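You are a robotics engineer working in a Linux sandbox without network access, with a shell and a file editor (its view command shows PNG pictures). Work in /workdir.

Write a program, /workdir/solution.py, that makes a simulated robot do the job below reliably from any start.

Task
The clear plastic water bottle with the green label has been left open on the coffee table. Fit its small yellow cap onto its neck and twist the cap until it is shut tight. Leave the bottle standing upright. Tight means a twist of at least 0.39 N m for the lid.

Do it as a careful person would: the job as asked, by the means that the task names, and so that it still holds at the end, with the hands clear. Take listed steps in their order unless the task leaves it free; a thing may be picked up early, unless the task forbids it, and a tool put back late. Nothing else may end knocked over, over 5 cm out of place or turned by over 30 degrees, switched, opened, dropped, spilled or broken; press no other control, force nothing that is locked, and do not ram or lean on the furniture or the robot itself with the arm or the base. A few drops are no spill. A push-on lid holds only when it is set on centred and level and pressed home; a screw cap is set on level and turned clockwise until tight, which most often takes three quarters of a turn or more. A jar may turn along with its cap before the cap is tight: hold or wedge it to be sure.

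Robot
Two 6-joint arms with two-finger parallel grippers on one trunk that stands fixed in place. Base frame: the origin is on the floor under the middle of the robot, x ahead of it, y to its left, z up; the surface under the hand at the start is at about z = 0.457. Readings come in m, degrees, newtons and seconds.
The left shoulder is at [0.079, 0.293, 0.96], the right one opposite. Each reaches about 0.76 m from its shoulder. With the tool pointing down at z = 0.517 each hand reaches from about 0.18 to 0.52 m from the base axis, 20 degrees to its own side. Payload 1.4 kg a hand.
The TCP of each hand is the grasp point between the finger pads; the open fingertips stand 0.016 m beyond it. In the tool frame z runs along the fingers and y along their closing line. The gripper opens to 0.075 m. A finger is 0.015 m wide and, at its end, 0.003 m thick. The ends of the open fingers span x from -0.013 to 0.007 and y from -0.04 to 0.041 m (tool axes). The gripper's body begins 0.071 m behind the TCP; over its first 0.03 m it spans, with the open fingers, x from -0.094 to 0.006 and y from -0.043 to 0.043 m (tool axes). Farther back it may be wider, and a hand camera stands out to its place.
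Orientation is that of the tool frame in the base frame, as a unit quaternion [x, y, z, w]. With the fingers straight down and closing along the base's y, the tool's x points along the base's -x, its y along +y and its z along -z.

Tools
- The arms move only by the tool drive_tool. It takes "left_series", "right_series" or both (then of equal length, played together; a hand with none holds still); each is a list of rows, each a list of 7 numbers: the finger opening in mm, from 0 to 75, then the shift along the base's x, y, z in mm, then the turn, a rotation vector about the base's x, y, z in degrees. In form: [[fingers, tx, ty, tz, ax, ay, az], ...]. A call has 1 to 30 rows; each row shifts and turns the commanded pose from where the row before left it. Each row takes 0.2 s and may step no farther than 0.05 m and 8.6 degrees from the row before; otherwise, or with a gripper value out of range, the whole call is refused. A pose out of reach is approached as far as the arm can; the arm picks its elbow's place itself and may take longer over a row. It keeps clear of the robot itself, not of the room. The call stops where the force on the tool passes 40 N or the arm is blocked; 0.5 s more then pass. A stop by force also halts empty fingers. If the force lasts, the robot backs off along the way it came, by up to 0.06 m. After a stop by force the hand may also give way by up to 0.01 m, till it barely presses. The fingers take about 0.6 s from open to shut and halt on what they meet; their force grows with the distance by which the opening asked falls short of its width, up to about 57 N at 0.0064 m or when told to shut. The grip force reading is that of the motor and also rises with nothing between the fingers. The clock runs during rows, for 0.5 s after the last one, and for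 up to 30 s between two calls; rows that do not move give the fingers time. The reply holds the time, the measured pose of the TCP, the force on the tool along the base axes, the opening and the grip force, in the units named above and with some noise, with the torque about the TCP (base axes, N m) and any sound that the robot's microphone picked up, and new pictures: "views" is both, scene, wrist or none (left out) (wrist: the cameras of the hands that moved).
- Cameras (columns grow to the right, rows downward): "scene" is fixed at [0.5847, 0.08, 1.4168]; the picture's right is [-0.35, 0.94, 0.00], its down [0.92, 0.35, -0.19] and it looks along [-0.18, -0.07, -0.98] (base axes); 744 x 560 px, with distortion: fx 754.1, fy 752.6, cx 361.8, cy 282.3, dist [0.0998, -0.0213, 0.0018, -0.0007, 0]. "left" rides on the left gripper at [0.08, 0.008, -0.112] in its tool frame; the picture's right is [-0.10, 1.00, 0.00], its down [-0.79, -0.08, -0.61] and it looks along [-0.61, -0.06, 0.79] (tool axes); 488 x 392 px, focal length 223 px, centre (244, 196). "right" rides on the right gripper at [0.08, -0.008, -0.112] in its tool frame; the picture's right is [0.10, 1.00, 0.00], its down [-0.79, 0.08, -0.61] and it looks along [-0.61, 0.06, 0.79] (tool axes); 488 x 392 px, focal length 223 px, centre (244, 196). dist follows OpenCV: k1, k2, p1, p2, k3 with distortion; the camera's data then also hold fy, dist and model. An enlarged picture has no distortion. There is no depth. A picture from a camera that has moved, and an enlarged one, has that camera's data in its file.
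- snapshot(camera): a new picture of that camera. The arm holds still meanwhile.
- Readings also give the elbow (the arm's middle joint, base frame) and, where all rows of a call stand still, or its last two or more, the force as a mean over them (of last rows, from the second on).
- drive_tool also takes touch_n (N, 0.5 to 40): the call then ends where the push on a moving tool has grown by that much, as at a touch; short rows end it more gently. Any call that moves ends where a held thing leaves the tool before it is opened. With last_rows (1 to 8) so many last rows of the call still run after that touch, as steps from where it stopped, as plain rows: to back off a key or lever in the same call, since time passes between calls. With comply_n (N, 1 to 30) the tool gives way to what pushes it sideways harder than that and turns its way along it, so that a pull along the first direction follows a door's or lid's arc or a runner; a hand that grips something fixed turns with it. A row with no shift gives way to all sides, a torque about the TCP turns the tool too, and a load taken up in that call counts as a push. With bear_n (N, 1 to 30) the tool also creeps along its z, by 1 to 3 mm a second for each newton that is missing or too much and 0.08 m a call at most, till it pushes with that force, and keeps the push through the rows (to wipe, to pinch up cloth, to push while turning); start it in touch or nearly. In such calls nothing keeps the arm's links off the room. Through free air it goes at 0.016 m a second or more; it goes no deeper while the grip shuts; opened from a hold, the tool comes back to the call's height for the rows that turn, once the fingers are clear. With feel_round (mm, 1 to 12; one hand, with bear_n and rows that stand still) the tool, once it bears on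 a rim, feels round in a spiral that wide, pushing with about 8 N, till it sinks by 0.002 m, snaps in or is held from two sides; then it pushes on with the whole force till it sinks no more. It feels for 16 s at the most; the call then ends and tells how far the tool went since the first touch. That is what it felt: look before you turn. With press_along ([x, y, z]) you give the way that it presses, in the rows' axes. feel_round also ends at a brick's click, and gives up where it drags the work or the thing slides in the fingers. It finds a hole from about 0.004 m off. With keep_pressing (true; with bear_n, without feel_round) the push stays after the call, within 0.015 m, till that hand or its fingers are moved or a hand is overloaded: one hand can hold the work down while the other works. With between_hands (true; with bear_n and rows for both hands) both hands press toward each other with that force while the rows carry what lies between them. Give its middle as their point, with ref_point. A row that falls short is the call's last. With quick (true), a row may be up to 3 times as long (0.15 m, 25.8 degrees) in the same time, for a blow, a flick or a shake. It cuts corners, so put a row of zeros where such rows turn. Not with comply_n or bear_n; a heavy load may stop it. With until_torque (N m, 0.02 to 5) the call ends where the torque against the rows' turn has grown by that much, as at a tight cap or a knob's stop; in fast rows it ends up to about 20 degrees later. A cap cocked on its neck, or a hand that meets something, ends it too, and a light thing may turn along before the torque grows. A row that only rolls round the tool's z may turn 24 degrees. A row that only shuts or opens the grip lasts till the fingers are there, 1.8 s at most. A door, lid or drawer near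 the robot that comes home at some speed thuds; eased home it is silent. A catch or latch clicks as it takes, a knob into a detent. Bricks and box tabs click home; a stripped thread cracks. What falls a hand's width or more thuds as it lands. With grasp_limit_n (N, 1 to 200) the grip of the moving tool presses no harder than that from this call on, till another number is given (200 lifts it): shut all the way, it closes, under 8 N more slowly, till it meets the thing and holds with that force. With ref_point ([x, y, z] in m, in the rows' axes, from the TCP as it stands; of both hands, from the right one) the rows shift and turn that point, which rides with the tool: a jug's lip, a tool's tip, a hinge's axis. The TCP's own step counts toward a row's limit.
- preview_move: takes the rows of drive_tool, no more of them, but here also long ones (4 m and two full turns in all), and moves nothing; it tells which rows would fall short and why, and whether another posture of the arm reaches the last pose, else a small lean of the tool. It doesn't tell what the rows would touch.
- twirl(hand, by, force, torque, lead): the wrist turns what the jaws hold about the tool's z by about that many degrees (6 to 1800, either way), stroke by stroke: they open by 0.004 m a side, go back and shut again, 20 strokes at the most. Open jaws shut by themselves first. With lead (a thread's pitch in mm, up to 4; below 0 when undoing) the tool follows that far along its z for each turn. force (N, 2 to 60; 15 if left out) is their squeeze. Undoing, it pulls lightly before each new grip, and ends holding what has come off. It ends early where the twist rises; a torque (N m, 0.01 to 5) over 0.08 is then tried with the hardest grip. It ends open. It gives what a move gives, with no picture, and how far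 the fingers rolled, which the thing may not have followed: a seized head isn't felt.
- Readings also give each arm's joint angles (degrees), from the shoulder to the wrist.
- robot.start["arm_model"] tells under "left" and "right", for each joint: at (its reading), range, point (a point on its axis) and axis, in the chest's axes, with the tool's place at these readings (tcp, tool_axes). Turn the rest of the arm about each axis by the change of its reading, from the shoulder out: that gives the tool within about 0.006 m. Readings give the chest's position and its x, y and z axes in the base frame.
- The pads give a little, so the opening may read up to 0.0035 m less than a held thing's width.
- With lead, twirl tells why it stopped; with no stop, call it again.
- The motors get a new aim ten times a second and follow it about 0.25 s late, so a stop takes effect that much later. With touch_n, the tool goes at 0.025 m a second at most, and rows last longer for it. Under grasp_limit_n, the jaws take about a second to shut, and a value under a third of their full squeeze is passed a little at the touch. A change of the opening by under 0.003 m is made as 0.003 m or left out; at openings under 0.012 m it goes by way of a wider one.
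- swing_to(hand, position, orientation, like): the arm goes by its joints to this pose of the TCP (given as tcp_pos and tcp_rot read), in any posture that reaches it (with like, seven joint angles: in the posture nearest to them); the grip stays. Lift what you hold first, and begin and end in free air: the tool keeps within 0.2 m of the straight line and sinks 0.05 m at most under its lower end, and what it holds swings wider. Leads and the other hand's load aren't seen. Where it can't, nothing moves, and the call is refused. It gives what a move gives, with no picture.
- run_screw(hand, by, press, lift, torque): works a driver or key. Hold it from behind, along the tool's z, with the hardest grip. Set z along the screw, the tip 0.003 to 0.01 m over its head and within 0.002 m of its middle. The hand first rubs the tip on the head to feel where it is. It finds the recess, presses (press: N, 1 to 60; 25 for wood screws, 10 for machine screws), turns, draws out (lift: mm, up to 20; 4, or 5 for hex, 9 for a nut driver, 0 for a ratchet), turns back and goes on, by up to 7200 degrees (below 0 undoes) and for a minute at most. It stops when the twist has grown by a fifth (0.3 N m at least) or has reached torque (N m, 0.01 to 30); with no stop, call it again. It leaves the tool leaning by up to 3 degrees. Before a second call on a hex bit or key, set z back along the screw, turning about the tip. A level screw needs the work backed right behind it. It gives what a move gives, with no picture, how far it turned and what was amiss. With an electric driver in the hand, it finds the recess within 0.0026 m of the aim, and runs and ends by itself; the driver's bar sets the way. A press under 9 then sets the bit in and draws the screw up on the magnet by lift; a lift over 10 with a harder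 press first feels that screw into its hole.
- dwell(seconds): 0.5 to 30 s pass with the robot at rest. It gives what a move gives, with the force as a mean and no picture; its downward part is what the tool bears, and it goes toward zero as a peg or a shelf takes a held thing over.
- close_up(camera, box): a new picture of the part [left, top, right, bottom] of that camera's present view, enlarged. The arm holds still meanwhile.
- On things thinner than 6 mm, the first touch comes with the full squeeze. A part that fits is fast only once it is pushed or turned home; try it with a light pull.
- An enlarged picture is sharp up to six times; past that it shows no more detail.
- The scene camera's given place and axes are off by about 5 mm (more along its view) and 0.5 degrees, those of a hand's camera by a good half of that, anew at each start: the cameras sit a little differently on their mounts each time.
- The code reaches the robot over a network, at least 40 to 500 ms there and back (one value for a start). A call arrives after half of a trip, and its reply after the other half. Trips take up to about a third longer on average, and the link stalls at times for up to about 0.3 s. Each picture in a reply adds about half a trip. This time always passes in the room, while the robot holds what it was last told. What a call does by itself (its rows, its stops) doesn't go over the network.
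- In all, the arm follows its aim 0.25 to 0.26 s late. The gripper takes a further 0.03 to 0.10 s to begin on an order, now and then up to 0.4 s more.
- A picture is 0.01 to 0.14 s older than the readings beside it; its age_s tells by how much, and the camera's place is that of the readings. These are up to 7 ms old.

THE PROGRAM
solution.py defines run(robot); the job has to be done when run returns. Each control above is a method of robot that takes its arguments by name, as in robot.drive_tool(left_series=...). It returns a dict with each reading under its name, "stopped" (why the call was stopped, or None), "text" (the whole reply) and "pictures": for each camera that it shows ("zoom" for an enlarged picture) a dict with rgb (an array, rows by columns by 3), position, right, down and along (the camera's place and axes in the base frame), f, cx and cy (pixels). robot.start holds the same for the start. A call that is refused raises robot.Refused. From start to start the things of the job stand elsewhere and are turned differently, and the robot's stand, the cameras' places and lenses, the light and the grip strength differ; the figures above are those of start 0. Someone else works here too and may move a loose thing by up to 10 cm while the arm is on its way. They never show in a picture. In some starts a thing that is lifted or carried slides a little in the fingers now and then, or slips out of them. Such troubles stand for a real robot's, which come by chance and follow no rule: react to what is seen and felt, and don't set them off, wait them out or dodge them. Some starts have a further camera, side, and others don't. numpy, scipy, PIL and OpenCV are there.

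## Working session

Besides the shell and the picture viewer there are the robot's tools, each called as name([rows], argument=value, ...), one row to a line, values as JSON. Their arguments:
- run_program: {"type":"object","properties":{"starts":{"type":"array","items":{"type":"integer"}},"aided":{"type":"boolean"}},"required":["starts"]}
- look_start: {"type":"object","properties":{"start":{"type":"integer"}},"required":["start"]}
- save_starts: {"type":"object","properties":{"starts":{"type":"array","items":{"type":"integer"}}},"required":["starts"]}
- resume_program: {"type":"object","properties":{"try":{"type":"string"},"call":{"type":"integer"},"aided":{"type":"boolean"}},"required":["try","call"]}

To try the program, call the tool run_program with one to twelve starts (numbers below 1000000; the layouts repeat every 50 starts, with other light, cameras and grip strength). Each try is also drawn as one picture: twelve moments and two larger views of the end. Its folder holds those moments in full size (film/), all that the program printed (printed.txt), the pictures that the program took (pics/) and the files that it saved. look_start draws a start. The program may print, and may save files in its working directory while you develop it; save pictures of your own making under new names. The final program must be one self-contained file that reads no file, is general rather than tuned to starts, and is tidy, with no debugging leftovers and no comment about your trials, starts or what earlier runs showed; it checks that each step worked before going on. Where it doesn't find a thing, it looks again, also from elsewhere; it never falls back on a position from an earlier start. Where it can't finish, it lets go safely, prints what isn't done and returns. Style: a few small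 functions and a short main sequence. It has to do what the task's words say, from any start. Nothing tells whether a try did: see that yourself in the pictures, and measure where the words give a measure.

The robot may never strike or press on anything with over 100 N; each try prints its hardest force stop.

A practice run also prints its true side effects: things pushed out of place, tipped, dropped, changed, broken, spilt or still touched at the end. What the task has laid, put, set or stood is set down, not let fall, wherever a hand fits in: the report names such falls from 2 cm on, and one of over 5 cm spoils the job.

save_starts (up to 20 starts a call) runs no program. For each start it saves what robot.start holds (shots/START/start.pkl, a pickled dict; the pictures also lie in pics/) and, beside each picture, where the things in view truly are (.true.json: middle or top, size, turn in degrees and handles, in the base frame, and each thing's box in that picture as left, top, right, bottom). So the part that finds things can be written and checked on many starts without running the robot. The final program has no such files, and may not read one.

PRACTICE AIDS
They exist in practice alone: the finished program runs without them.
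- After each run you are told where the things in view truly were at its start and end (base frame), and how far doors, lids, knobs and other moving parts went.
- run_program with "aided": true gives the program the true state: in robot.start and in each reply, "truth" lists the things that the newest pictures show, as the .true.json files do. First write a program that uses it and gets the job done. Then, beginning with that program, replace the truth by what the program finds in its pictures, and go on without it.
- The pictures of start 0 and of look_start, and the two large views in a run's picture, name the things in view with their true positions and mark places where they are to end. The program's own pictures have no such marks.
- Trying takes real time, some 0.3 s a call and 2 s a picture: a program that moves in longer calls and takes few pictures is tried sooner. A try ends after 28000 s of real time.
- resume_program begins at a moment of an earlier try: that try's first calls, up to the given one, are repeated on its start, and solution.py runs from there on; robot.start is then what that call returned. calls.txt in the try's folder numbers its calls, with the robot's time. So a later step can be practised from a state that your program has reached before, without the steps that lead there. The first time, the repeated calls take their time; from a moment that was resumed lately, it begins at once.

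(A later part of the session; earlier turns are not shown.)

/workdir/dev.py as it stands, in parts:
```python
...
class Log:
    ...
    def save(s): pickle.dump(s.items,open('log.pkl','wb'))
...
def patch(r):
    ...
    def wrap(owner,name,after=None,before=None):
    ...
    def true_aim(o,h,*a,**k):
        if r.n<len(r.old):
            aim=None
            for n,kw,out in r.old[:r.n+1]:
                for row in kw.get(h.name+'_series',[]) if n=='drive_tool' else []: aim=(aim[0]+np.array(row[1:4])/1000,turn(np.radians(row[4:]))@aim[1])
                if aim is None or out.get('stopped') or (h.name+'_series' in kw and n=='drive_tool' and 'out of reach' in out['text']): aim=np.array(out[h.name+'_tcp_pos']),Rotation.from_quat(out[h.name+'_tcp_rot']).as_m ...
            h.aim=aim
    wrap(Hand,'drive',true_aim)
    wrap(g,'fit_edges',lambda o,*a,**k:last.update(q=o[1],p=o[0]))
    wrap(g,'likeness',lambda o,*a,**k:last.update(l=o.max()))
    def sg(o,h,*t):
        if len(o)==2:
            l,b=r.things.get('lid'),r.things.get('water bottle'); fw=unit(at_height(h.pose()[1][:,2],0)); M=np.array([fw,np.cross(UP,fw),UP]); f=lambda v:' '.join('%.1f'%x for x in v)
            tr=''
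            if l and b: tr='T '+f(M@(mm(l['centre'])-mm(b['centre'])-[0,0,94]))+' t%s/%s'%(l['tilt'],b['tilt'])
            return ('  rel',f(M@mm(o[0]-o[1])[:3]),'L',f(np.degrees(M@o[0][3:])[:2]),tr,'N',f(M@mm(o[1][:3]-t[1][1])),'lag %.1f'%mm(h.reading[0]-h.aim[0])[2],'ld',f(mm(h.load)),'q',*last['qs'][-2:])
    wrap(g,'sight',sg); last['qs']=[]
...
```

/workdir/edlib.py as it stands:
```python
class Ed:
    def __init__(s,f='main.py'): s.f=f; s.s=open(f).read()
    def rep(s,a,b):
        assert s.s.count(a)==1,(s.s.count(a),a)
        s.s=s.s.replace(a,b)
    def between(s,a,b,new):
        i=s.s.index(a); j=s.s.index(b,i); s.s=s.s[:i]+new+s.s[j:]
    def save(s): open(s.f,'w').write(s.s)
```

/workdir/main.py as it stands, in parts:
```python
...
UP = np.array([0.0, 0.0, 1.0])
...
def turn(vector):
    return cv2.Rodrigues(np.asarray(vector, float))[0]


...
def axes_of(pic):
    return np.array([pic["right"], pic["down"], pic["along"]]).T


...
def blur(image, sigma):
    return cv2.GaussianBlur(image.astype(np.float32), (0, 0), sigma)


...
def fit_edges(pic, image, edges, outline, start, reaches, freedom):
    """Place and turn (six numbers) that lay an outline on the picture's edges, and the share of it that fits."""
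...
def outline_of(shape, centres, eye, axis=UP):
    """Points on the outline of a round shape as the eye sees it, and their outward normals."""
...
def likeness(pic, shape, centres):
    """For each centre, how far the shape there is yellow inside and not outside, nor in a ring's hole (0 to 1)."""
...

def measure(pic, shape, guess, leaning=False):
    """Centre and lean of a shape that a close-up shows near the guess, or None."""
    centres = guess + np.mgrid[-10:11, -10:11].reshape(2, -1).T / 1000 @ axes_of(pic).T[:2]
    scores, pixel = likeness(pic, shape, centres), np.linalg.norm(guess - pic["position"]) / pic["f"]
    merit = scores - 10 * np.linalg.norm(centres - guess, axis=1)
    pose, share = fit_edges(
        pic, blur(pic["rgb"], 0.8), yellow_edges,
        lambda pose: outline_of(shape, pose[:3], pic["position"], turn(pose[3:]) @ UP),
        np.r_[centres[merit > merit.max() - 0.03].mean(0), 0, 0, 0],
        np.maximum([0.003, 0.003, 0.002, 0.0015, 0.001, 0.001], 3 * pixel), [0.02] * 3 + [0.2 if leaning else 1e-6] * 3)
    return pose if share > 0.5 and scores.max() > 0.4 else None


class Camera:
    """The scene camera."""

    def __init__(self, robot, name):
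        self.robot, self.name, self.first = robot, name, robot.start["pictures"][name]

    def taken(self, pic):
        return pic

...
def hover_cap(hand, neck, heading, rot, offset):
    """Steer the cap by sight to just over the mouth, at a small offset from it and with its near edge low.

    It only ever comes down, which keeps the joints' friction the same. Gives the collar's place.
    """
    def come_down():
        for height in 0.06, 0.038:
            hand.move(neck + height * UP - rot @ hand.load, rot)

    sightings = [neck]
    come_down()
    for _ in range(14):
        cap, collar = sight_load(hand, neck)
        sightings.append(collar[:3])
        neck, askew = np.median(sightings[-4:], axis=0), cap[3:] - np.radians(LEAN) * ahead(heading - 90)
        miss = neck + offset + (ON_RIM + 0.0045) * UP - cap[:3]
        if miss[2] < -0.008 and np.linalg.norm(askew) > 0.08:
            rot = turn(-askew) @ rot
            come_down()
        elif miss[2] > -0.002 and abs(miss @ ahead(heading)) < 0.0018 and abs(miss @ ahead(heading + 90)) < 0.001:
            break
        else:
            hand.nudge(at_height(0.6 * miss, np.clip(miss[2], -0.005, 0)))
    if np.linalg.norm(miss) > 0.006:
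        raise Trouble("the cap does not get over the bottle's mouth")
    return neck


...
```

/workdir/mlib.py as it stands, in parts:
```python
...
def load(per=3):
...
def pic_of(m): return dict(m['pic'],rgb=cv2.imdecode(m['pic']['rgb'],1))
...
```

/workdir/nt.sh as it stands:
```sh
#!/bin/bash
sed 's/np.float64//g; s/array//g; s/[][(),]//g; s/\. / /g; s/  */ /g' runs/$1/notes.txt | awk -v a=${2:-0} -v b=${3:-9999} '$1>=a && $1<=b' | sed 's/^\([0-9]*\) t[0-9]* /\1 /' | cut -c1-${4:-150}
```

View /workdir/m.png

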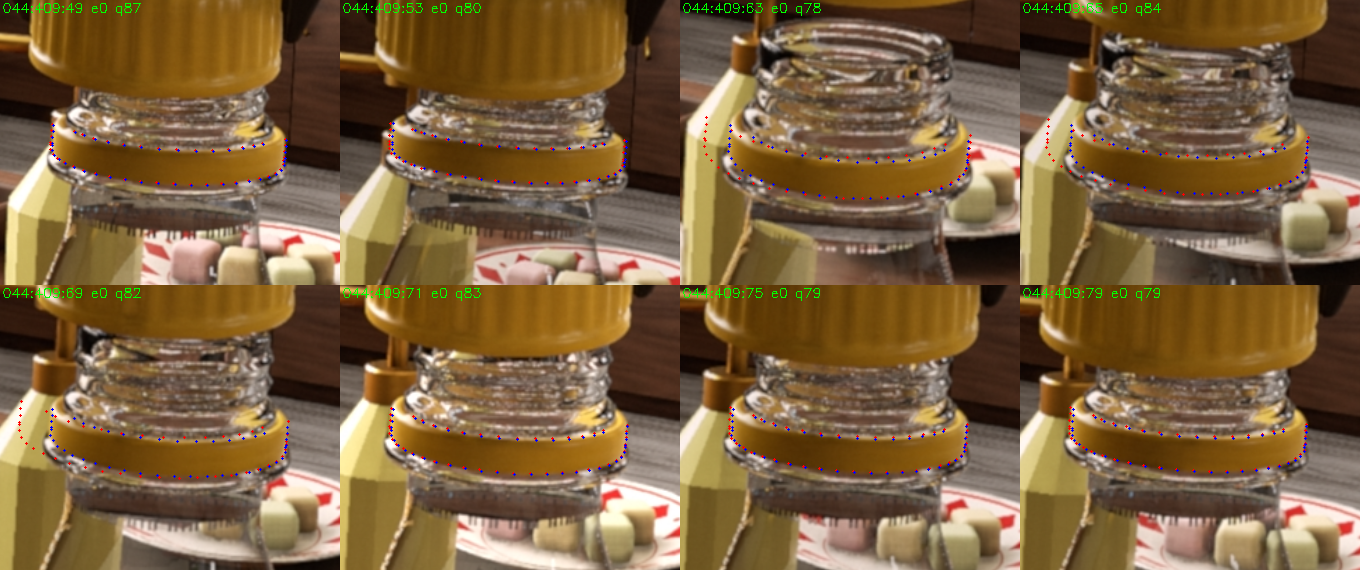

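```bash
cd /workdir; cat > ed5.py <<'EOF'
from edlib import Ed
e=Ed()
e.between('def measure(','class Camera:','''def measure(pic, shape, guess, leaning=False):
    """Centre and lean of a shape that a close-up shows near the guess, or None.

    A wide search may catch the edge of something behind the shape, so a narrow one is tried too.
    """
    def outline(pose):
        return outline_of(shape, pose[:3], pic["position"], turn(pose[3:]) @ UP)

    centres = guess + np.mgrid[-10:11, -10:11].reshape(2, -1).T / 1000 @ axes_of(pic).T[:2]
    scores, pixel = likeness(pic, shape, centres), np.linalg.norm(guess - pic["position"]) / pic["f"]
    merit = scores - 10 * np.linalg.norm(centres - guess, axis=1)
    start, colours = np.r_[centres[merit > merit.max() - 0.03].mean(0), 0, 0, 0], blur(pic["rgb"], 0.8)
    freedom = [0.02] * 3 + [0.2 if leaning else 1e-6] * 3
    fits = [fit_edges(pic, colours, yellow_edges, outline, start, np.maximum(reaches, 3 * pixel), freedom)
            for reaches in ([0.003, 0.003, 0.002, 0.0015, 0.001, 0.001], [0.0012, 0.0012, 0.001, 0.001, 0.001])]
    pose, share = max(fits, key=lambda fit: fit[1])
    return pose if share > 0.5 and scores.max() > 0.4 else None


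''')
e.rep('np.median(sightings[-4:], axis=0)','np.median(sightings[-5:], axis=0)')
e.save()
e=Ed('dev.py')
e.rep("wrap(g,'fit_edges',lambda o,*a,**k:last.update(q=o[1],p=o[0]))","wrap(g,'fit_edges',lambda o,*a,**k:last.update(q=o[1],p=o[0]) if len(a[5])!=5 or o[1]>last['q'] else None)")
e.save()
EOF
python3 ed5.py; awk 'length>120' main.py; cat main.py dev.py > solution.py; python3 - <<'EOF'
import sys; sys.path.insert(0,'/workdir')
from mlib import *
D=pickle.load(open('/workdir/md.pkl','rb')); print([measure(pic_of(m),getattr(M,m['shape']),m['guess'],m['leaning']) is not None for m in D[::100]])
EOF
./nt.sh 044_start413 4 24 170 | cut -c1-150
```

```text
[True, True, True, True, True, True, True, True, True, True, True, True, True, True, True, True, True, True]
4 fingers 0.2 -0.2 -0.3 q0.77
4 grain 3.1 9.7 8.5 -0.4 0.7 -0.3 sd 0.7 0.7 0.8
4 SURVEY | lid - bot 391 120 563 y-134 t0
6 measure bottle ok 386.5 126 648.2 d 3.5 0.5 -8.8 lean 0 -0 q0.79 l0.85 | lid - bot 391 120 563 y-134 t0
7 measure cap ok 484.3 -148.9 435 d 9.8 -5.9 -28.5 lean 0 -0 q0.79 l1.00 | lid - bot 391 120 563 y-134 t0
9 fingers 0.1 0.1 0.1 q0.79
9 grain 3.8 0.3 1.5 -0.8 0.3 -0 sd 0.3 0.6 0.5
10 measure bottle ok 385.2 130.6 651.4 d 0.7 2.1 -5.6 lean 0 -0 q0.79 l0.80 | lid 480 -150 463 y180 t0 bot 391 120 563 y-134 t0
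11 measure cap FAIL 660.1 197.2 416.3 d 37.1 23.7 -47.2 lean 0 -0 q0.17 l0.69 | lid 480 -150 463 y180 t0 bot 391 120 563 y-134 t0
12 measure cap FAIL 682.7 207.6 409 d 31.2 22.1 -54.5 lean 0 -0 q0.19 l0.58 | lid 480 -150 463 y180 t0 bot 391 120 563 y-134 t0
13 measure cap FAIL 679.7 206.4 456.5 d 1.2 7.4 -7 lean -0 0 q0.51 l0.37 | lid 480 -150 463 y180 t0 bot 391 120 563 y-134 t0
16 fingers 0.5 -0.2 -0.7 q0.85
16 grain 0.7 0.5 -8.6 0.2 -0.6 -0.1 sd 0.4 0.6 0.5
17 measure cap FAIL 631 194.9 443.6 d 24.5 -2.6 -19.9 lean -0 -0 q0.29 l0.61 | lid 480 -150 463 y180 t0 bot 391 120 563 y-134 t0
18 measure cap FAIL 177.1 -30.1 407.9 d -1.9 -28.1 -55.6 lean 0 0 q0.28 l0.38 | lid 480 -150 463 y180 t0 bot 391 120 563 y-134 t0
19 measure cap FAIL 237.1 -132.8 397.1 d 1.1 -45.3 -66.4 lean 0 -0 q0.32 l0.29 | lid 480 -150 463 y180 t0 bot 391 120 563 y-134 t0
22 fingers 0.3 0 -0.1 q0.87
22 grain 0.3 -0.5 2.7 0.2 -0.1 0 sd 0.4 0.4 0.6
23 measure cap ok 477 -141.7 448.3 d 4 1.3 -15.2 lean -0 -0 q0.81 l1.00 | lid 480 -150 463 y180 t0 bot 391 120 563 y-134 t0
23 PICK_CAP | lid 480 -150 463 y180 t0 bot 391 120 563 y-134 t0
24 choose right 0.0 20.8 45 
```

run_program(starts=[409,417,418,419,421,422,423,424,426,427,428,429], aided=true)

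```text
start 409: the program ran to its end; ended at 186 s after 128 calls; force stops 0; side effects: none; picture: runs/045_start409/film.png
truly, at the start (base frame, m): water bottle middle [0.325, 0.035, 0.563], turned -75.0 degrees; cologne pump middle [0.381, 0.369, 0.621], slid to -0.0 (shut 0.0, open 0.014); lemon cologne bottle middle [0.389, 0.361, 0.526], turned -135.0 degrees; lid middle [0.516, 0.021, 0.463], turned -135.0 degrees
truly, at the end (base frame, m): water bottle middle [0.326, 0.035, 0.563], turned -76.0 degrees; cologne pump middle [0.381, 0.369, 0.621], slid to -0.0 (shut 0.0, open 0.014); lemon cologne bottle middle [0.389, 0.361, 0.526], turned -135.0 degrees; lid middle [0.326, 0.035, 0.667], turned -8.0 degrees; backgammon checker middle [0.153, 0.405, 0.469], turned -135.0 degrees; backgammon checker middle [0.128, 0.38, 0.469], turned -135.0 degrees
truly, parts that move: cologne pump slides from 0 (shut) to 14 (open) mm: -0 at the start, -0 to -0 on the way, -0 at the end; television remote channel four key slides from 0 (shut) to 3 (open) mm: -0 at the start, -0 to -0 on the way, -0 at the end; television remote channel three key slides from 0 (shut) to 3 (open) mm: -0 at the start, -0 to -0 on the way, -0 at the end; air conditioner remote power key slides from 0 (shut) to 3 (open) mm: -0 at the start, -0 to -0 on the way, -0 at the end; television remote channel two key slides from 0 (shut) to 3 (open) mm: -0 at the start, -0 to -0 on the way, -0 at the end; television remote channel one key slides from 0 (shut) to 3 (open) mm: -0 at the start, -0 to -0 on the way, -0 at the end; television remote last channel key slides from 0 (shut) to 3 (open) mm: -0 at the start, -0 to -0 on the way, -0 at the end; air conditioner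 remote warmer key slides from 0 (shut) to 3 (open) mm: -0 at the start, -0 to -0 on the way, -0 at the end

start 417: the program ran to its end; ended at 217 s after 139 calls; force stops 0; side effects: none; picture: runs/045_start417/film.png
truly, at the start (base frame, m): water bottle middle [0.506, 0.016, 0.563], turned 25.0 degrees; cologne pump middle [0.381, 0.227, 0.621], slid to -0.0 (shut 0.0, open 0.014); lemon cologne bottle middle [0.389, 0.219, 0.526], turned -135.0 degrees; television remote channel three key middle [0.588, 0.096, 0.477], slid to -0.0 (shut 0.0, open 0.003); television remote channel one key middle [0.605, 0.113, 0.477], slid to -0.0 (shut 0.0, open 0.003); television remote channel four key middle [0.605, 0.079, 0.477], slid to -0.0 (shut 0.0, open 0.003); television remote softer key middle [0.626, 0.134, 0.477], slid to -0.0 (shut 0.0, open 0.003); television remote channel two key middle [0.622, 0.096, 0.477], slid to -0.0 (shut 0.0, open 0.003); turkish delight middle [0.54, 0.328, 0.478], turned -103.0 degrees; turkish delight middle [0.519, 0.349, 0.478], turned -119.0 degrees; television remote last channel key middle [0.643, 0.117, 0.477], slid to -0.0 (shut 0.0, open 0.003); television remote louder key middle [0.649, 0.157, 0.477], slid to -0.0 (shut 0.0, open 0.003); turkish delight middle [0.498, 0.371, 0.478], turned -135.0 degrees; television remote middle [0.643, 0.134, 0.466], turned -45.0 degrees; television remote next channel key middle [0.666, 0.14, 0.477], slid to -0.0 (shut 0.0, open 0.003); turkish delight middle [0.563, 0.351, 0.478], turned -96.0 degrees
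truly, at the end (base frame, m): water bottle middle [0.49, 0.029, 0.563], turned 28.0 degrees; cologne pump middle [0.381, 0.227, 0.621], slid to -0.0 (shut 0.0, open 0.014); lemon cologne bottle middle [0.389, 0.219, 0.526], turned -135.0 degrees; lid middle [0.49, 0.029, 0.667], turned -19.0 degrees; turkish delight middle [0.498, 0.371, 0.478], turned -135.0 degrees; backgammon checker middle [0.373, 0.484, 0.469], turned -135.0 degrees; turkish delight middle [0.519, 0.349, 0.478], turned -119.0 degrees; backgammon checker middle [0.153, 0.263, 0.469], turned -135.0 degrees; backgammon case middle [0.195, 0.441, 0.471], turned -45.0 degrees; turkish delight middle [0.52, 0.393, 0.478], turned -127.0 degrees; turkish delight middle [0.54, 0.328, 0.478], turned -103.0 degrees; backgammon checker middle [0.398, 0.508, 0.469], turned -135.0 degrees; turkish delight middle [0.541, 0.372, 0.478], turned -111.0 degrees; meze plate middle [0.53, 0.361, 0.47], turned -135.0 degrees; backgammon checker middle [0.128, 0.238, 0.469], turned -135.0 degrees; turkish delight middle [0.563, 0.351, 0.478], turned -96.0 degrees
truly, parts that move: cologne pump slides from 0 (shut) to 14 (open) mm: -0 at the start, -0 to -0 on the way, -0 at the end; television remote channel three key slides from 0 (shut) to 3 (open) mm: -0 at the start, -0 to -0 on the way, -0 at the end; television remote channel one key slides from 0 (shut) to 3 (open) mm: -0 at the start, -0 to -0 on the way, -0 at the end; television remote channel four key slides from 0 (shut) to 3 (open) mm: -0 at the start, -0 to -0 on the way, -0 at the end; television remote softer key slides from 0 (shut) to 3 (open) mm: -0 at the start, -0 to -0 on the way, -0 at the end; television remote channel two key slides from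 0 (shut) to 3 (open) mm: -0 at the start, -0 to -0 on the way, -0 at the end; television remote last channel key slides from 0 (shut) to 3 (open) mm: -0 at the start, -0 to -0 on the way, -0 at the end; television remote louder key slides from 0 (shut) to 3 (open) mm: -0 at the start, -0 to -0 on the way, -0 at the end

start 418: the program ran to its end; ended at 230 s after 122 calls; force stops 0; side effects: none; picture: runs/045_start418/film.png
truly, at the start (base frame, m): water bottle middle [0.356, 0.084, 0.563], turned -2.0 degrees; cologne pump middle [0.381, 0.369, 0.621], slid to -0.0 (shut 0.0, open 0.014); lemon cologne bottle middle [0.389, 0.361, 0.526], turned -135.0 degrees; television remote channel three key middle [0.588, 0.238, 0.477], slid to -0.0 (shut 0.0, open 0.003); television remote channel one key middle [0.605, 0.255, 0.477], slid to -0.0 (shut 0.0, open 0.003); television remote channel four key middle [0.605, 0.221, 0.477], slid to -0.0 (shut 0.0, open 0.003); television remote channel two key middle [0.622, 0.238, 0.477], slid to -0.0 (shut 0.0, open 0.003); television remote softer key middle [0.626, 0.276, 0.477], slid to -0.0 (shut 0.0, open 0.003); television remote last channel key middle [0.643, 0.259, 0.477], slid to -0.0 (shut 0.0, open 0.003); lid middle [0.516, 0.021, 0.463], turned -135.0 degrees; television remote louder key middle [0.649, 0.298, 0.477], slid to -0.0 (shut 0.0, open 0.003); turkish delight middle [0.54, 0.47, 0.478], turned -103.0 degrees; television remote middle [0.643, 0.276, 0.466], turned -45.0 degrees; turkish delight middle [0.519, 0.491, 0.478], turned -119.0 degrees; television remote next channel key middle [0.666, 0.281, 0.477], slid to -0.0 (shut 0.0, open 0.003); television remote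 mute key middle [0.672, 0.305, 0.477], slid to -0.0 (shut 0.0, open 0.003)
truly, at the end (base frame, m): water bottle middle [0.357, 0.085, 0.563], turned -6.0 degrees; cologne pump middle [0.381, 0.369, 0.621], slid to -0.0 (shut 0.0, open 0.014); lid middle [0.357, 0.085, 0.667], turned -27.0 degrees; lemon cologne bottle middle [0.389, 0.361, 0.526], turned -135.0 degrees; backgammon checker middle [0.153, 0.405, 0.469], turned -135.0 degrees; backgammon checker middle [0.128, 0.38, 0.469], turned -135.0 degrees
truly, parts that move: cologne pump slides from 0 (shut) to 14 (open) mm: -0 at the start, -0 to -0 on the way, -0 at the end; television remote channel three key slides from 0 (shut) to 3 (open) mm: -0 at the start, -0 to -0 on the way, -0 at the end; television remote channel one key slides from 0 (shut) to 3 (open) mm: -0 at the start, -0 to -0 on the way, -0 at the end; television remote channel four key slides from 0 (shut) to 3 (open) mm: -0 at the start, -0 to -0 on the way, -0 at the end; television remote channel two key slides from 0 (shut) to 3 (open) mm: -0 at the start, -0 to -0 on the way, -0 at the end; television remote softer key slides from 0 (shut) to 3 (open) mm: -0 at the start, -0 to -0 on the way, -0 at the end; television remote last channel key slides from 0 (shut) to 3 (open) mm: -0 at the start, -0 to -0 on the way, -0 at the end; television remote louder key slides from 0 (shut) to 3 (open) mm: -0 at the start, -0 to -0 on the way, -0 at the end

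start 419: the program ran to its end; ended at 198 s after 140 calls; force stops 0; side effects: none; picture: runs/045_start419/film.png
truly, at the start (base frame, m): water bottle middle [0.364, -0.035, 0.563], turned -125.0 degrees; cologne pump middle [0.345, 0.263, 0.621], slid to -0.0 (shut 0.0, open 0.014); lemon cologne bottle middle [0.354, 0.255, 0.526], turned -135.0 degrees; television remote channel three key middle [0.553, 0.132, 0.477], slid to -0.0 (shut 0.0, open 0.003); television remote channel four key middle [0.57, 0.115, 0.477], slid to -0.0 (shut 0.0, open 0.003); television remote channel one key middle [0.57, 0.148, 0.477], slid to -0.0 (shut 0.0, open 0.003); television remote channel two key middle [0.587, 0.132, 0.477], slid to -0.0 (shut 0.0, open 0.003); lid middle [0.481, -0.085, 0.463], turned -135.0 degrees; television remote softer key middle [0.591, 0.17, 0.477], slid to -0.0 (shut 0.0, open 0.003); television remote last channel key middle [0.608, 0.153, 0.477], slid to -0.0 (shut 0.0, open 0.003); television remote louder key middle [0.614, 0.192, 0.477], slid to -0.0 (shut 0.0, open 0.003); television remote middle [0.608, 0.17, 0.466], turned -45.0 degrees; television remote next channel key middle [0.631, 0.175, 0.477], slid to -0.0 (shut 0.0, open 0.003); turkish delight middle [0.505, 0.363, 0.478], turned -103.0 degrees
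truly, at the end (base frame, m): water bottle middle [0.377, -0.026, 0.563], turned -125.0 degrees; cologne pump middle [0.345, 0.263, 0.621], slid to -0.0 (shut 0.0, open 0.014); lemon cologne bottle middle [0.354, 0.255, 0.526], turned -135.0 degrees; lid middle [0.377, -0.026, 0.667], turned -41.0 degrees; turkish delight middle [0.462, 0.406, 0.478], turned -135.0 degrees; turkish delight middle [0.484, 0.385, 0.478], turned -119.0 degrees; turkish delight middle [0.505, 0.363, 0.478], turned -103.0 degrees; turkish delight middle [0.485, 0.429, 0.478], turned -127.0 degrees; turkish delight middle [0.506, 0.407, 0.478], turned -111.0 degrees; meze plate middle [0.495, 0.396, 0.47], turned -135.0 degrees; turkish delight middle [0.528, 0.386, 0.478], turned -96.0 degrees; backgammon checker middle [0.338, 0.519, 0.469], turned -135.0 degrees; die middle [0.166, 0.449, 0.471], turned -80.0 degrees; backgammon checker middle [0.118, 0.299, 0.469], turned -135.0 degrees; backgammon checker middle [0.363, 0.544, 0.469], turned -135.0 degrees
truly, parts that move: cologne pump slides from 0 (shut) to 14 (open) mm: -0 at the start, -0 to -0 on the way, -0 at the end; television remote channel three key slides from 0 (shut) to 3 (open) mm: -0 at the start, -0 to -0 on the way, -0 at the end; television remote channel four key slides from 0 (shut) to 3 (open) mm: -0 at the start, -0 to -0 on the way, -0 at the end; television remote channel one key slides from 0 (shut) to 3 (open) mm: -0 at the start, -0 to -0 on the way, -0 at the end; television remote channel two key slides from 0 (shut) to 3 (open) mm: -0 at the start, -0 to -0 on the way, -0 at the end; television remote softer key slides from 0 (shut) to 3 (open) mm: -0 at the start, -0 to -0 on the way, -0 at the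 end; television remote last channel key slides from 0 (shut) to 3 (open) mm: -0 at the start, -0 to -0 on the way, -0 at the end; television remote louder key slides from 0 (shut) to 3 (open) mm: -0 at the start, -0 to -0 on the way, -0 at the end

start 421: the program ran to its end; ended at 201 s after 118 calls; force stops 0; side effects: none; picture: runs/045_start421/film.png
truly, at the start (base frame, m): water bottle middle [0.45, 0.091, 0.563], turned 72.0 degrees; cologne pump middle [0.381, 0.298, 0.621], slid to -0.0 (shut 0.0, open 0.014); lemon cologne bottle middle [0.389, 0.29, 0.526], turned -135.0 degrees; lid middle [0.516, -0.049, 0.463], turned -135.0 degrees
truly, at the end (base frame, m): water bottle middle [0.452, 0.087, 0.563], turned 58.0 degrees; cologne pump middle [0.381, 0.298, 0.621], slid to -0.0 (shut 0.0, open 0.014); lid middle [0.452, 0.087, 0.667], turned -33.0 degrees; lemon cologne bottle middle [0.389, 0.29, 0.526], turned -135.0 degrees; backgammon checker middle [0.153, 0.334, 0.469], turned -135.0 degrees; turkish delight middle [0.498, 0.441, 0.478], turned -135.0 degrees; turkish delight middle [0.519, 0.42, 0.478], turned -119.0 degrees; turkish delight middle [0.54, 0.399, 0.478], turned -103.0 degrees; backgammon checker middle [0.128, 0.309, 0.469], turned -135.0 degrees; die middle [0.202, 0.484, 0.471], turned -80.0 degrees; turkish delight middle [0.52, 0.464, 0.478], turned -127.0 degrees
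truly, parts that move: cologne pump slides from 0 (shut) to 14 (open) mm: -0 at the start, -0 to -0 on the way, -0 at the end; television remote channel three key slides from 0 (shut) to 3 (open) mm: -0 at the start, -0 to -0 on the way, -0 at the end; television remote channel four key slides from 0 (shut) to 3 (open) mm: -0 at the start, -0 to -0 on the way, -0 at the end; television remote channel one key slides from 0 (shut) to 3 (open) mm: -0 at the start, -0 to -0 on the way, -0 at the end; television remote channel two key slides from 0 (shut) to 3 (open) mm: -0 at the start, -0 to -0 on the way, -0 at the end; television remote softer key slides from 0 (shut) to 3 (open) mm: -0 at the start, -0 to -0 on the way, -0 at the end; air conditioner remote power key slides from 0 (shut) to 3 (open) mm: -0 at the start, -0 to -0 on the way, -0 at the end; television remote last channel key slides from 0 (shut) to 3 (open) mm: -0 at the start, -0 to -0 on the way, -0 at the end

start 422: the program ran to its end; ended at 170 s after 120 calls; force stops 0; side effects: none; picture: runs/045_start422/film.png
truly, at the start (base frame, m): water bottle middle [0.369, 0.1, 0.563], turned -6.0 degrees; cologne pump middle [0.381, 0.298, 0.621], slid to -0.0 (shut 0.0, open 0.014); lemon cologne bottle middle [0.389, 0.29, 0.526], turned -135.0 degrees; lid middle [0.516, -0.049, 0.463], turned -135.0 degrees; turkish delight middle [0.519, 0.42, 0.478], turned -119.0 degrees; turkish delight middle [0.54, 0.399, 0.478], turned -103.0 degrees; turkish delight middle [0.498, 0.441, 0.478], turned -135.0 degrees
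truly, at the end (base frame, m): water bottle middle [0.371, 0.099, 0.563], turned -11.0 degrees; cologne pump middle [0.381, 0.298, 0.621], slid to -0.0 (shut 0.0, open 0.014); lid middle [0.371, 0.099, 0.667], turned -16.0 degrees; lemon cologne bottle middle [0.389, 0.29, 0.526], turned -135.0 degrees; backgammon checker middle [0.153, 0.334, 0.469], turned -135.0 degrees; turkish delight middle [0.498, 0.441, 0.478], turned -135.0 degrees; turkish delight middle [0.519, 0.42, 0.478], turned -119.0 degrees; die middle [0.202, 0.484, 0.471], turned -80.0 degrees; backgammon checker middle [0.128, 0.309, 0.469], turned -135.0 degrees; turkish delight middle [0.54, 0.399, 0.478], turned -103.0 degrees; turkish delight middle [0.52, 0.464, 0.478], turned -127.0 degrees; turkish delight middle [0.541, 0.443, 0.478], turned -111.0 degrees; meze plate middle [0.53, 0.431, 0.47], turned -135.0 degrees; backgammon checker middle [0.373, 0.554, 0.469], turned -135.0 degrees
truly, parts that move: cologne pump slides from 0 (shut) to 14 (open) mm: -0 at the start, -0 to -0 on the way, -0 at the end; television remote channel four key slides from 0 (shut) to 3 (open) mm: -0 at the start, -0 to -0 on the way, -0 at the end; television remote channel three key slides from 0 (shut) to 3 (open) mm: -0 at the start, -0 to -0 on the way, -0 at the end; air conditioner remote power key slides from 0 (shut) to 3 (open) mm: -0 at the start, -0 to -0 on the way, -0 at the end; television remote channel two key slides from 0 (shut) to 3 (open) mm: -0 at the start, -0 to -0 on the way, -0 at the end; television remote channel one key slides from 0 (shut) to 3 (open) mm: -0 at the start, -0 to -0 on the way, -0 at the end; television remote last channel key slides from 0 (shut) to 3 (open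) mm: -0 at the start, -0 to -0 on the way, -0 at the end; air conditioner remote warmer key slides from 0 (shut) to 3 (open) mm: -0 at the start, -0 to -0 on the way, -0 at the end

start 423: the program ran to its end; ended at 182 s after 120 calls; force stops 0; side effects: none; picture: runs/045_start423/film.png
truly, at the start (base frame, m): water bottle middle [0.351, 0.153, 0.563], turned -54.0 degrees; cologne pump middle [0.416, 0.333, 0.621], slid to -0.0 (shut 0.0, open 0.014); lemon cologne bottle middle [0.424, 0.325, 0.526], turned -135.0 degrees; turkish delight middle [0.576, 0.434, 0.478], turned -103.0 degrees; turkish delight middle [0.554, 0.455, 0.478], turned -119.0 degrees; turkish delight middle [0.533, 0.477, 0.478], turned -135.0 degrees; television remote channel three key middle [0.624, 0.202, 0.477], slid to -0.0 (shut 0.0, open 0.003); television remote channel one key middle [0.641, 0.219, 0.477], slid to -0.0 (shut 0.0, open 0.003); turkish delight middle [0.598, 0.457, 0.478], turned -96.0 degrees; turkish delight middle [0.577, 0.478, 0.478], turned -111.0 degrees; meze plate middle [0.566, 0.467, 0.47], turned -135.0 degrees; television remote channel four key middle [0.641, 0.185, 0.477], slid to -0.0 (shut 0.0, open 0.003); turkish delight middle [0.556, 0.499, 0.478], turned -127.0 degrees; television remote softer key middle [0.662, 0.24, 0.477], slid to -0.0 (shut 0.0, open 0.003); television remote channel two key middle [0.658, 0.202, 0.477], slid to -0.0 (shut 0.0, open 0.003); backgammon checker middle [0.188, 0.369, 0.469], turned -135.0 degrees
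truly, at the end (base frame, m): water bottle middle [0.352, 0.156, 0.563], turned -62.0 degrees; cologne pump middle [0.416, 0.333, 0.621], slid to -0.0 (shut 0.0, open 0.014); lid middle [0.352, 0.156, 0.667], turned -19.0 degrees; lemon cologne bottle middle [0.424, 0.325, 0.526], turned -135.0 degrees; backgammon checker middle [0.188, 0.369, 0.469], turned -135.0 degrees; backgammon checker middle [0.163, 0.344, 0.469], turned -135.0 degrees; die middle [0.237, 0.52, 0.471], turned -80.0 degrees; turkish delight middle [0.533, 0.477, 0.478], turned -135.0 degrees
truly, parts that move: cologne pump slides from 0 (shut) to 14 (open) mm: -0 at the start, -0 to -0 on the way, -0 at the end; television remote channel three key slides from 0 (shut) to 3 (open) mm: -0 at the start, -0 to -0 on the way, -0 at the end; television remote channel one key slides from 0 (shut) to 3 (open) mm: -0 at the start, -0 to -0 on the way, -0 at the end; television remote channel four key slides from 0 (shut) to 3 (open) mm: -0 at the start, -0 to -0 on the way, -0 at the end; television remote softer key slides from 0 (shut) to 3 (open) mm: -0 at the start, -0 to -0 on the way, -0 at the end; television remote channel two key slides from 0 (shut) to 3 (open) mm: -0 at the start, -0 to -0 on the way, -0 at the end; air conditioner remote power key slides from 0 (shut) to 3 (open) mm: -0 at the start, -0 to -0 on the way, -0 at the end; air conditioner remote warmer key slides from 0 (shut) to 3 (open) mm: -0 at the start, -0 to -0 on the way, -0 at the end

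start 424: the program ran to its end; ended at 245 s after 136 calls; force stops 0; side effects: none; picture: runs/045_start424/film.png
truly, at the start (base frame, m): water bottle middle [0.316, 0.002, 0.563], turned -155.0 degrees; cologne pump middle [0.381, 0.227, 0.621], slid to -0.0 (shut 0.0, open 0.014); lemon cologne bottle middle [0.389, 0.219, 0.526], turned -135.0 degrees
truly, at the end (base frame, m): water bottle middle [0.324, 0.004, 0.563], turned -157.0 degrees; cologne pump middle [0.381, 0.227, 0.621], slid to -0.0 (shut 0.0, open 0.014); lemon cologne bottle middle [0.389, 0.219, 0.526], turned -135.0 degrees; lid middle [0.324, 0.004, 0.667], turned 4.0 degrees; die middle [0.202, 0.414, 0.471], turned -80.0 degrees; turkish delight middle [0.498, 0.371, 0.478], turned -135.0 degrees; backgammon checker middle [0.373, 0.484, 0.469], turned -135.0 degrees; turkish delight middle [0.519, 0.349, 0.478], turned -119.0 degrees; die middle [0.198, 0.453, 0.471], turned -115.0 degrees; turkish delight middle [0.52, 0.393, 0.478], turned -127.0 degrees; backgammon case middle [0.195, 0.441, 0.471], turned -45.0 degrees; backgammon checker middle [0.153, 0.263, 0.469], turned -135.0 degrees; backgammon checker middle [0.398, 0.508, 0.469], turned -135.0 degrees; turkish delight middle [0.54, 0.328, 0.478], turned -103.0 degrees; turkish delight middle [0.541, 0.372, 0.478], turned -111.0 degrees; meze plate middle [0.53, 0.361, 0.47], turned -135.0 degrees
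truly, parts that move: cologne pump slides from 0 (shut) to 14 (open) mm: -0 at the start, -0 to -0 on the way, -0 at the end; television remote channel four key slides from 0 (shut) to 3 (open) mm: -0 at the start, -0 to -0 on the way, -0 at the end; television remote channel three key slides from 0 (shut) to 3 (open) mm: -0 at the start, -0 to -0 on the way, -0 at the end; air conditioner remote power key slides from 0 (shut) to 3 (open) mm: -0 at the start, -0 to -0 on the way, -0 at the end; television remote channel two key slides from 0 (shut) to 3 (open) mm: -0 at the start, -0 to -0 on the way, -0 at the end; television remote channel one key slides from 0 (shut) to 3 (open) mm: -0 at the start, -0 to -0 on the way, -0 at the end; television remote last channel key slides from 0 (shut) to 3 (open) mm: -0 at the start, -0 to -0 on the way, -0 at the end; television remote softer key slides from 0 (shut) to 3 (open) mm: -0 at the start, -0 to -0 on the way, -0 at the end

start 426: the program ran to its end; ended at 206 s after 135 calls; force stops 0; side effects: none; picture: runs/045_start426/film.png
truly, at the start (base frame, m): water bottle middle [0.372, -0.064, 0.563], turned -13.0 degrees; cologne pump middle [0.381, 0.227, 0.621], slid to -0.0 (shut 0.0, open 0.014); lemon cologne bottle middle [0.389, 0.219, 0.526], turned -135.0 degrees; television remote channel three key middle [0.588, 0.096, 0.477], slid to -0.0 (shut 0.0, open 0.003); lid middle [0.516, -0.12, 0.463], turned -135.0 degrees; television remote channel four key middle [0.605, 0.079, 0.477], slid to -0.0 (shut 0.0, open 0.003); television remote channel one key middle [0.605, 0.113, 0.477], slid to -0.0 (shut 0.0, open 0.003); television remote channel two key middle [0.622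, 0.096, 0.477], slid to -0.0 (shut 0.0, open 0.003); backgammon checker middle [0.128, 0.238, 0.469], turned -135.0 degrees; backgammon checker middle [0.153, 0.263, 0.469], turned -135.0 degrees
truly, at the end (base frame, m): water bottle middle [0.376, -0.056, 0.563], turned -12.0 degrees; cologne pump middle [0.381, 0.227, 0.621], slid to -0.0 (shut 0.0, open 0.014); lid middle [0.376, -0.056, 0.667], turned -37.0 degrees; lemon cologne bottle middle [0.389, 0.219, 0.526], turned -135.0 degrees; turkish delight middle [0.498, 0.371, 0.478], turned -135.0 degrees; die middle [0.202, 0.414, 0.471], turned -80.0 degrees; backgammon checker middle [0.373, 0.484, 0.469], turned -135.0 degrees; turkish delight middle [0.519, 0.349, 0.478], turned -119.0 degrees; turkish delight middle [0.52, 0.393, 0.478], turned -127.0 degrees; die middle [0.198, 0.453, 0.471], turned -115.0 degrees; turkish delight middle [0.54, 0.328, 0.478], turned -103.0 degrees; backgammon case middle [0.195, 0.441, 0.471], turned -45.0 degrees; backgammon checker middle [0.153, 0.263, 0.469], turned -135.0 degrees; backgammon checker middle [0.398, 0.508, 0.469], turned -135.0 degrees; turkish delight middle [0.541, 0.372, 0.478], turned -111.0 degrees; meze plate middle [0.53, 0.361, 0.47], turned -135.0 degrees
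truly, parts that move: cologne pump slides from 0 (shut) to 14 (open) mm: -0 at the start, -0 to -0 on the way, -0 at the end; television remote channel three key slides from 0 (shut) to 3 (open) mm: -0 at the start, -0 to -0 on the way, -0 at the end; television remote channel four key slides from 0 (shut) to 3 (open) mm: -0 at the start, -0 to -0 on the way, -0 at the end; television remote channel one key slides from 0 (shut) to 3 (open) mm: -0 at the start, -0 to -0 on the way, -0 at the end; television remote channel two key slides from 0 (shut) to 3 (open) mm: -0 at the start, -0 to -0 on the way, -0 at the end; air conditioner remote warmer key slides from 0 (shut) to 3 (open) mm: -0 at the start, -0 to -0 on the way, -0 at the end; air conditioner remote cooler key slides from 0 (shut) to 3 (open) mm: -0 at the start, -0 to -0 on the way, -0 at the end; television remote next channel key slides from 0 (shut) to 3 (open) mm: -0 at the start, -0 to -0 on the way, -0 at the end

start 427: the program ran to its end; ended at 223 s after 139 calls; force stops 0; side effects: none; picture: runs/045_start427/film.png
truly, at the start (base frame, m): water bottle middle [0.467, 0.215, 0.563], turned 116.0 degrees; cologne pump middle [0.416, 0.333, 0.621], slid to -0.0 (shut 0.0, open 0.014); lemon cologne bottle middle [0.424, 0.325, 0.526], turned -135.0 degrees; lid middle [0.552, -0.014, 0.463], turned -135.0 degrees; backgammon checker middle [0.188, 0.369, 0.469], turned -135.0 degrees; backgammon checker middle [0.163, 0.344, 0.469], turned -135.0 degrees
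truly, at the end (base frame, m): water bottle middle [0.466, 0.215, 0.563], turned 113.0 degrees; cologne pump middle [0.416, 0.333, 0.621], slid to -0.0 (shut 0.0, open 0.014); lid middle [0.466, 0.215, 0.667], turned -21.0 degrees; lemon cologne bottle middle [0.424, 0.325, 0.526], turned -135.0 degrees; backgammon checker middle [0.188, 0.369, 0.469], turned -135.0 degrees; backgammon checker middle [0.163, 0.344, 0.469], turned -135.0 degrees; die middle [0.237, 0.52, 0.471], turned -80.0 degrees
truly, parts that move: cologne pump slides from 0 (shut) to 14 (open) mm: -0 at the start, -0 to -0 on the way, -0 at the end; television remote channel three key slides from 0 (shut) to 3 (open) mm: -0 at the start, -0 to -0 on the way, -0 at the end; television remote channel four key slides from 0 (shut) to 3 (open) mm: -0 at the start, -0 to -0 on the way, -0 at the end; air conditioner remote power key slides from 0 (shut) to 3 (open) mm: -0 at the start, -0 to -0 on the way, -0 at the end; television remote channel two key slides from 0 (shut) to 3 (open) mm: -0 at the start, -0 to -0 on the way, -0 at the end; television remote channel one key slides from 0 (shut) to 3 (open) mm: -0 at the start, -0 to -0 on the way, -0 at the end; air conditioner remote warmer key slides from 0 (shut) to 3 (open) mm: -0 at the start, -0 to -0 on the way, -0 at the end; air conditioner remote cooler key slides from 0 (shut) to 3 (open) mm: -0 at the start, -0 to -0 on the way, -0 at the end

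start 428: the program ran to its end; ended at 297 s after 173 calls; force stops 0; side effects: none; picture: runs/045_start428/film.png
truly, at the start (base frame, m): water bottle middle [0.46, -0.071, 0.563], turned -29.0 degrees; cologne pump middle [0.416, 0.263, 0.621], slid to -0.0 (shut 0.0, open 0.014); lemon cologne bottle middle [0.424, 0.255, 0.526], turned -135.0 degrees; lid middle [0.552, -0.085, 0.463], turned -135.0 degrees
truly, at the end (base frame, m): water bottle middle [0.459, -0.058, 0.563], turned -28.0 degrees; cologne pump middle [0.416, 0.263, 0.621], slid to -0.0 (shut 0.0, open 0.014); lid middle [0.459, -0.058, 0.667], turned -88.0 degrees; lemon cologne bottle middle [0.424, 0.255, 0.526], turned -135.0 degrees; die middle [0.237, 0.449, 0.471], turned -80.0 degrees; backgammon checker middle [0.188, 0.299, 0.469], turned -135.0 degrees; die middle [0.233, 0.488, 0.471], turned -115.0 degrees; backgammon checker middle [0.163, 0.274, 0.469], turned -135.0 degrees; backgammon case middle [0.231, 0.477, 0.471], turned -45.0 degrees; backgammon checker middle [0.409, 0.519, 0.469], turned -135.0 degrees; turkish delight middle [0.533, 0.406, 0.478], turned -135.0 degrees
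truly, parts that move: cologne pump slides from 0 (shut) to 14 (open) mm: -0 at the start, -0 to -0 on the way, -0 at the end; television remote channel three key slides from 0 (shut) to 3 (open) mm: -0 at the start, -0 to -0 on the way, -0 at the end; television remote channel four key slides from 0 (shut) to 3 (open) mm: -0 at the start, -0 to -0 on the way, -0 at the end; television remote channel one key slides from 0 (shut) to 3 (open) mm: -0 at the start, -0 to -0 on the way, -0 at the end; television remote channel two key slides from 0 (shut) to 3 (open) mm: -0 at the start, -0 to -0 on the way, -0 at the end; handset drawer slides from 0 (shut) to 208 (open) mm: 0 at the start, 0 to 0 on the way, 0 at the end; air conditioner remote power key slides from 0 (shut) to 3 (open) mm: -0 at the start, -0 to -0 on the way, -0 at the end; air conditioner remote warmer key slides from 0 (shut) to 3 (open) mm: -0 at the start, -0 to -0 on the way, -0 at the end
close_bottle: the cap is not between the fingers

start 429: the program ran to its end; ended at 191 s after 118 calls; force stops 0; side effects: none; picture: runs/045_start429/film.png
truly, at the start (base frame, m): water bottle middle [0.32, 0.173, 0.563], turned -133.0 degrees; cologne pump middle [0.381, 0.298, 0.621], slid to -0.0 (shut 0.0, open 0.014); lemon cologne bottle middle [0.389, 0.29, 0.526], turned -135.0 degrees; lid middle [0.516, -0.049, 0.463], turned -135.0 degrees
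truly, at the end (base frame, m): water bottle middle [0.321, 0.167, 0.563], turned -146.0 degrees; cologne pump middle [0.381, 0.298, 0.621], slid to -0.0 (shut 0.0, open 0.014); lid middle [0.321, 0.167, 0.667], turned -19.0 degrees; lemon cologne bottle middle [0.389, 0.29, 0.526], turned -135.0 degrees; turkish delight middle [0.498, 0.441, 0.478], turned -135.0 degrees; backgammon checker middle [0.153, 0.334, 0.469], turned -135.0 degrees; turkish delight middle [0.519, 0.42, 0.478], turned -119.0 degrees; turkish delight middle [0.54, 0.399, 0.478], turned -103.0 degrees; die middle [0.202, 0.484, 0.471], turned -80.0 degrees; backgammon checker middle [0.128, 0.309, 0.469], turned -135.0 degrees; turkish delight middle [0.52, 0.464, 0.478], turned -127.0 degrees; turkish delight middle [0.541, 0.443, 0.478], turned -111.0 degrees; meze plate middle [0.53, 0.431, 0.47], turned -135.0 degrees; backgammon checker middle [0.373, 0.554, 0.469], turned -135.0 degrees; turkish delight middle [0.563, 0.421, 0.478], turned -96.0 degrees
truly, parts that move: cologne pump slides from 0 (shut) to 14 (open) mm: -0 at the start, -0 to -0 on the way, -0 at the end; television remote channel four key slides from 0 (shut) to 3 (open) mm: -0 at the start, -0 to -0 on the way, -0 at the end; television remote channel three key slides from 0 (shut) to 3 (open) mm: -0 at the start, -0 to -0 on the way, -0 at the end; air conditioner remote power key slides from 0 (shut) to 3 (open) mm: -0 at the start, -0 to -0 on the way, -0 at the end; television remote channel two key slides from 0 (shut) to 3 (open) mm: -0 at the start, -0 to -0 on the way, -0 at the end; television remote channel one key slides from 0 (shut) to 3 (open) mm: -0 at the start, -0 to -0 on the way, -0 at the end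; television remote last channel key slides from 0 (shut) to 3 (open) mm: -0 at the start, -0 to -0 on the way, -0 at the end; air conditioner remote warmer key slides from 0 (shut) to 3 (open) mm: -0 at the start, -0 to -0 on the way, -0 at the end
```

```bash
cd /workdir; cp main.py main_v12.py; python3 sm.py 045 260 | cut -c1-260; ./nt.sh 045_start428 10 62 190 | grep -v -e fingers' ' -e grain | cut -c1-175 | head -50
```

```text
409: [t185 326 35 667 t0 t0 turned 263] SU4 PI11 SE21 hT CH50 HO51 MA60 TI61 WF13:.02/.02 WT12:.50/.59 WT2:.63/.71 WI114 WI126
417: [t216 490 29 667 t0 t0 turned 261] SU4 PI11 SE22 hT CH44 HO45 MA58 c(132 20 8.4 110) CARRY TI69 WF13:.04/.02 WT13:.46/.57 WT2:.47/.69 PU124 CARRY WI129 WI137
418: [t229 357 85 667 t0 t0 turned 262] SU4 PI11 SE21 hT CH43 HO44 MA54 TI55 WF13:.13/.05 WT11:.55/.60 WT3:.59/.70 WI110 WI120
419: [t197 377 -26 667 t0 t0 turned 265] SU4 PI11 SE23 hT CH43 HO44 c(3.3 85.9 72 0.6) MA60 c(77.5 20 -7.1 110) CARRY TI72 WF12:.11/.11 WT14:.56/.65 WT3:.60/.69 PU125 CARRY WI130 WI138
421: [t200 452 87 667 t0 t0 turned 262] SU4 PI11 SE22 hT CH42 HO43 MA52 TI53 WF13:.08/.04 WT13:.51/.75 WT2:.55/.75 WI106 WI116
422: [t170 371 99 667 t0 t0 turned 261] SU4 PI11 SE21 hT CH43 HO44 MA53 TI54 WF13:.07/.05 WT13:.53/.55 WT2:.50/.62 WI108 WI118
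423: [t182 352 156 667 t0 t0 turned 263] SU4 PI11 SE21 hT CH45 HO46 MA55 TI56 WF13:.07/.06 WT14:.55/.64 WT2:.49/.69 WI108 WI118
424: [t244 324 4 667 t0 t0 turned 265] SU4 PI11 SE21 hT CH41 HO42 MA53 c(203 0 51.3 130) CARRY TI64 WF13:.07/.11 WT12:.49/.66 WT3:.58/.68 PU119 CARRY WI124 WI134
426: [t206 376 -56 667 t0 t0 turned 264] SU4 PI11 SE21 hT CH43 HO44 MA55 c(118 20 -8.7 110) CARRY TI66 WF13:.10/.09 WT12:.61/.74 WT2:.52/.63 PU120 CARRY WI125 WI133
427: [t222 466 215 667 t0 t0 turned 262] SU3 PI10 SE20 hT CH48 HO49 c(7.7 66.8 82 0.6) MA74 TI75 WF13:.07/.05 WT12:.58/.62 WT2:.53/.62 WI127 WI137
428: [t296 459 -58 667 t0 t0 turned 264] SU4 PI17 c(6.2 82.3 45) !30 the cap is not between the fingers! WI30 SU34 PI47 c(25.9 83.4 45) c(85.2 -100 48) SE64 hT CH84 HO85 MA94 c(47.5 20 -3.1 110) CARRY TI105 WF13:.10/.15 WT14:.62/.78 WT2:.57/.67 PU158 CARRY WI1
429: [t191 321 167 667 t0 t0 turned 263] SU4 PI11 SE21 hT CH43 HO44 MA55 TI56 WF13:.11/.12 WT12:.55/.74 WT2:.51/.68 WI106 WI116
12 measure bottle ok 465.4 -77.2 647.3 d 5.9 2.8 -9.7 lean 0 -0 q0.80 l0.95 | lid 552 -85 463 y-135 t0 bot 460 -71 563 y-29 t0
13 measure cap ok 560.9 -89.7 447 d 8.4 0.8 -16.5 lean -0 -0 q0.78 l0.99 | lid 552 -85 463 y-135 t0 bot 460 -71 563 y-29 t0
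17 measure cap ok 557.6 -104.5 449.8 d 6.6 -5 -13.7 lean -0 -0 q0.73 l1.00 | lid 552 -85 463 y-135 t0 bot 460 -71 563 y-29 t0
17 PICK_CAP | lid 552 -85 463 y-135 t0 bot 460 -71 563 y-29 t0
20 choose right 6.2 82.3 45 
24 measure cap ok 552.3 -88 456.6 d 0.9 7.2 -6.9 lean 0 0 q0.67 l0.90 | lid 552 -85 463 y-135 t0 bot 460 -71 563 y-29 t0
25 settle right 550.4 -97.1 489 miss 1 -1 1 sag 0 0.1 -0 0.5 0.1 -0.1
26 measure cap ok 552.5 -88.8 458 d 1 9.8 -5.5 lean -0 0 q0.73 l0.93 | lid 552 -85 463 y-135 t0 bot 460 -71 563 y-29 t0
29 settle right 551 -89 458.7 miss -3 0 -5 -13 -3 -12 2 0 2 sag 0.1 2 -0.8 0.6 0 0.1
30 grip 0 20 right 562.1 -84.4 470.3 lag 29.8 8.3 31.7 F -12.6 -3.2 16.2 w 0.0 30.8
30 PRINT close_bottle: the cap is not between the fingers
30 WITHDRAW | lid 555 -85 463 y-135 t0 bot 460 -71 563 y-29 t0
31 grip 55 right 557.4 -85.5 466.1 lag 25.3 7.3 27.3 F -2.5 -1.5 7.6 w 0.0554 0.1
32 nudge 0 0 280.9 right 533.1 -93.7 714 lag 0.5 -1 -6.1 F 3.5 1.0 -2.5 w 0.0554 0.1
33 nudge 0 0 33 right 531.2 -94.3 745.1 lag -1.8 -1.6 -7.8 F 5.9 0.4 -4.3 w 0.0749 0.1
34 SURVEY | lid 532 -83 463 y-131 t0 bot 460 -71 563 y-29 t0
36 measure bottle ok 468.2 -82 639.3 d 8.7 -2 -17.7 lean -0 -0 q0.94 l0.97 | lid 532 -83 463 y-131 t0 bot 460 -71 563 y-29 t0
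37 measure cap FAIL 517.2 291.8 439.7 d 12.7 8.8 -23.8 lean -0 0 q0.50 l0.98 | lid 532 -83 463 y-131 t0 bot 460 -71 563 y-29 t0
38 measure cap FAIL 279.9 -274.5 443.5 d 6.4 -8.5 -20 lean -0 0 q0.33 l0.66 | lid 532 -83 463 y-131 t0 bot 460 -71 563 y-29 t0
39 measure cap FAIL 749 -290.2 439 d 15 -4.7 -24.5 lean 0 0 q0.27 l0.59 | lid 532 -83 463 y-131 t0 bot 460 -71 563 y-29 t0
42 measure bottle ok 464.8 -79 649.3 d 5.3 2.5 -7.7 lean 0 -0 q0.81 l0.94 | lid 532 -83 463 y-131 t0 bot 460 -71 563 y-29 t0
43 measure cap ok 541.8 -89.3 446.3 d 4.3 5.7 -17.2 lean -0 -0 q0.59 l0.69 | lid 532 -83 463 y-131 t0 bot 460 -71 563 y-29 t0
47 measure cap ok 537.2 -100.8 450.5 d 1.2 -8.8 -13 lean 0 -0 q0.56 l0.66 | lid 532 -83 463 y-131 t0 bot 460 -71 563 y-29 t0
47 PICK_CAP | lid 532 -83 463 y-131 t0 bot 460 -71 563 y-29 t0
50 choose right 25.9 83.4 45 
52 choose left 85.2 -100 48.
56 measure cap ok 532.2 -86.8 458 d -2.7 5 -5.5 lean 0 0 q0.64 l0.88 | lid 532 -83 463 y-131 t0 bot 460 -71 563 y-29 t0
59 settle right 530.3 -88.5 481.4 miss -11 1 -7 4 1 2 2 2 3 sag 0.1 0.4 -0.1 0.1 -0.1 0.2
60 measure cap ok 532.8 -87.9 459.5 d 0.6 -1.1 1.5 lean -0 0 q0.63 l0.89 | lid 532 -83 463 y-131 t0 bot 449 -67 565 y-28 t6
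62 settle right 532.1 -86.8 461.9 miss -5 0 -2 1 -1 1 sag -0.1 0.5 0 0.2 -0.1 0.1
```

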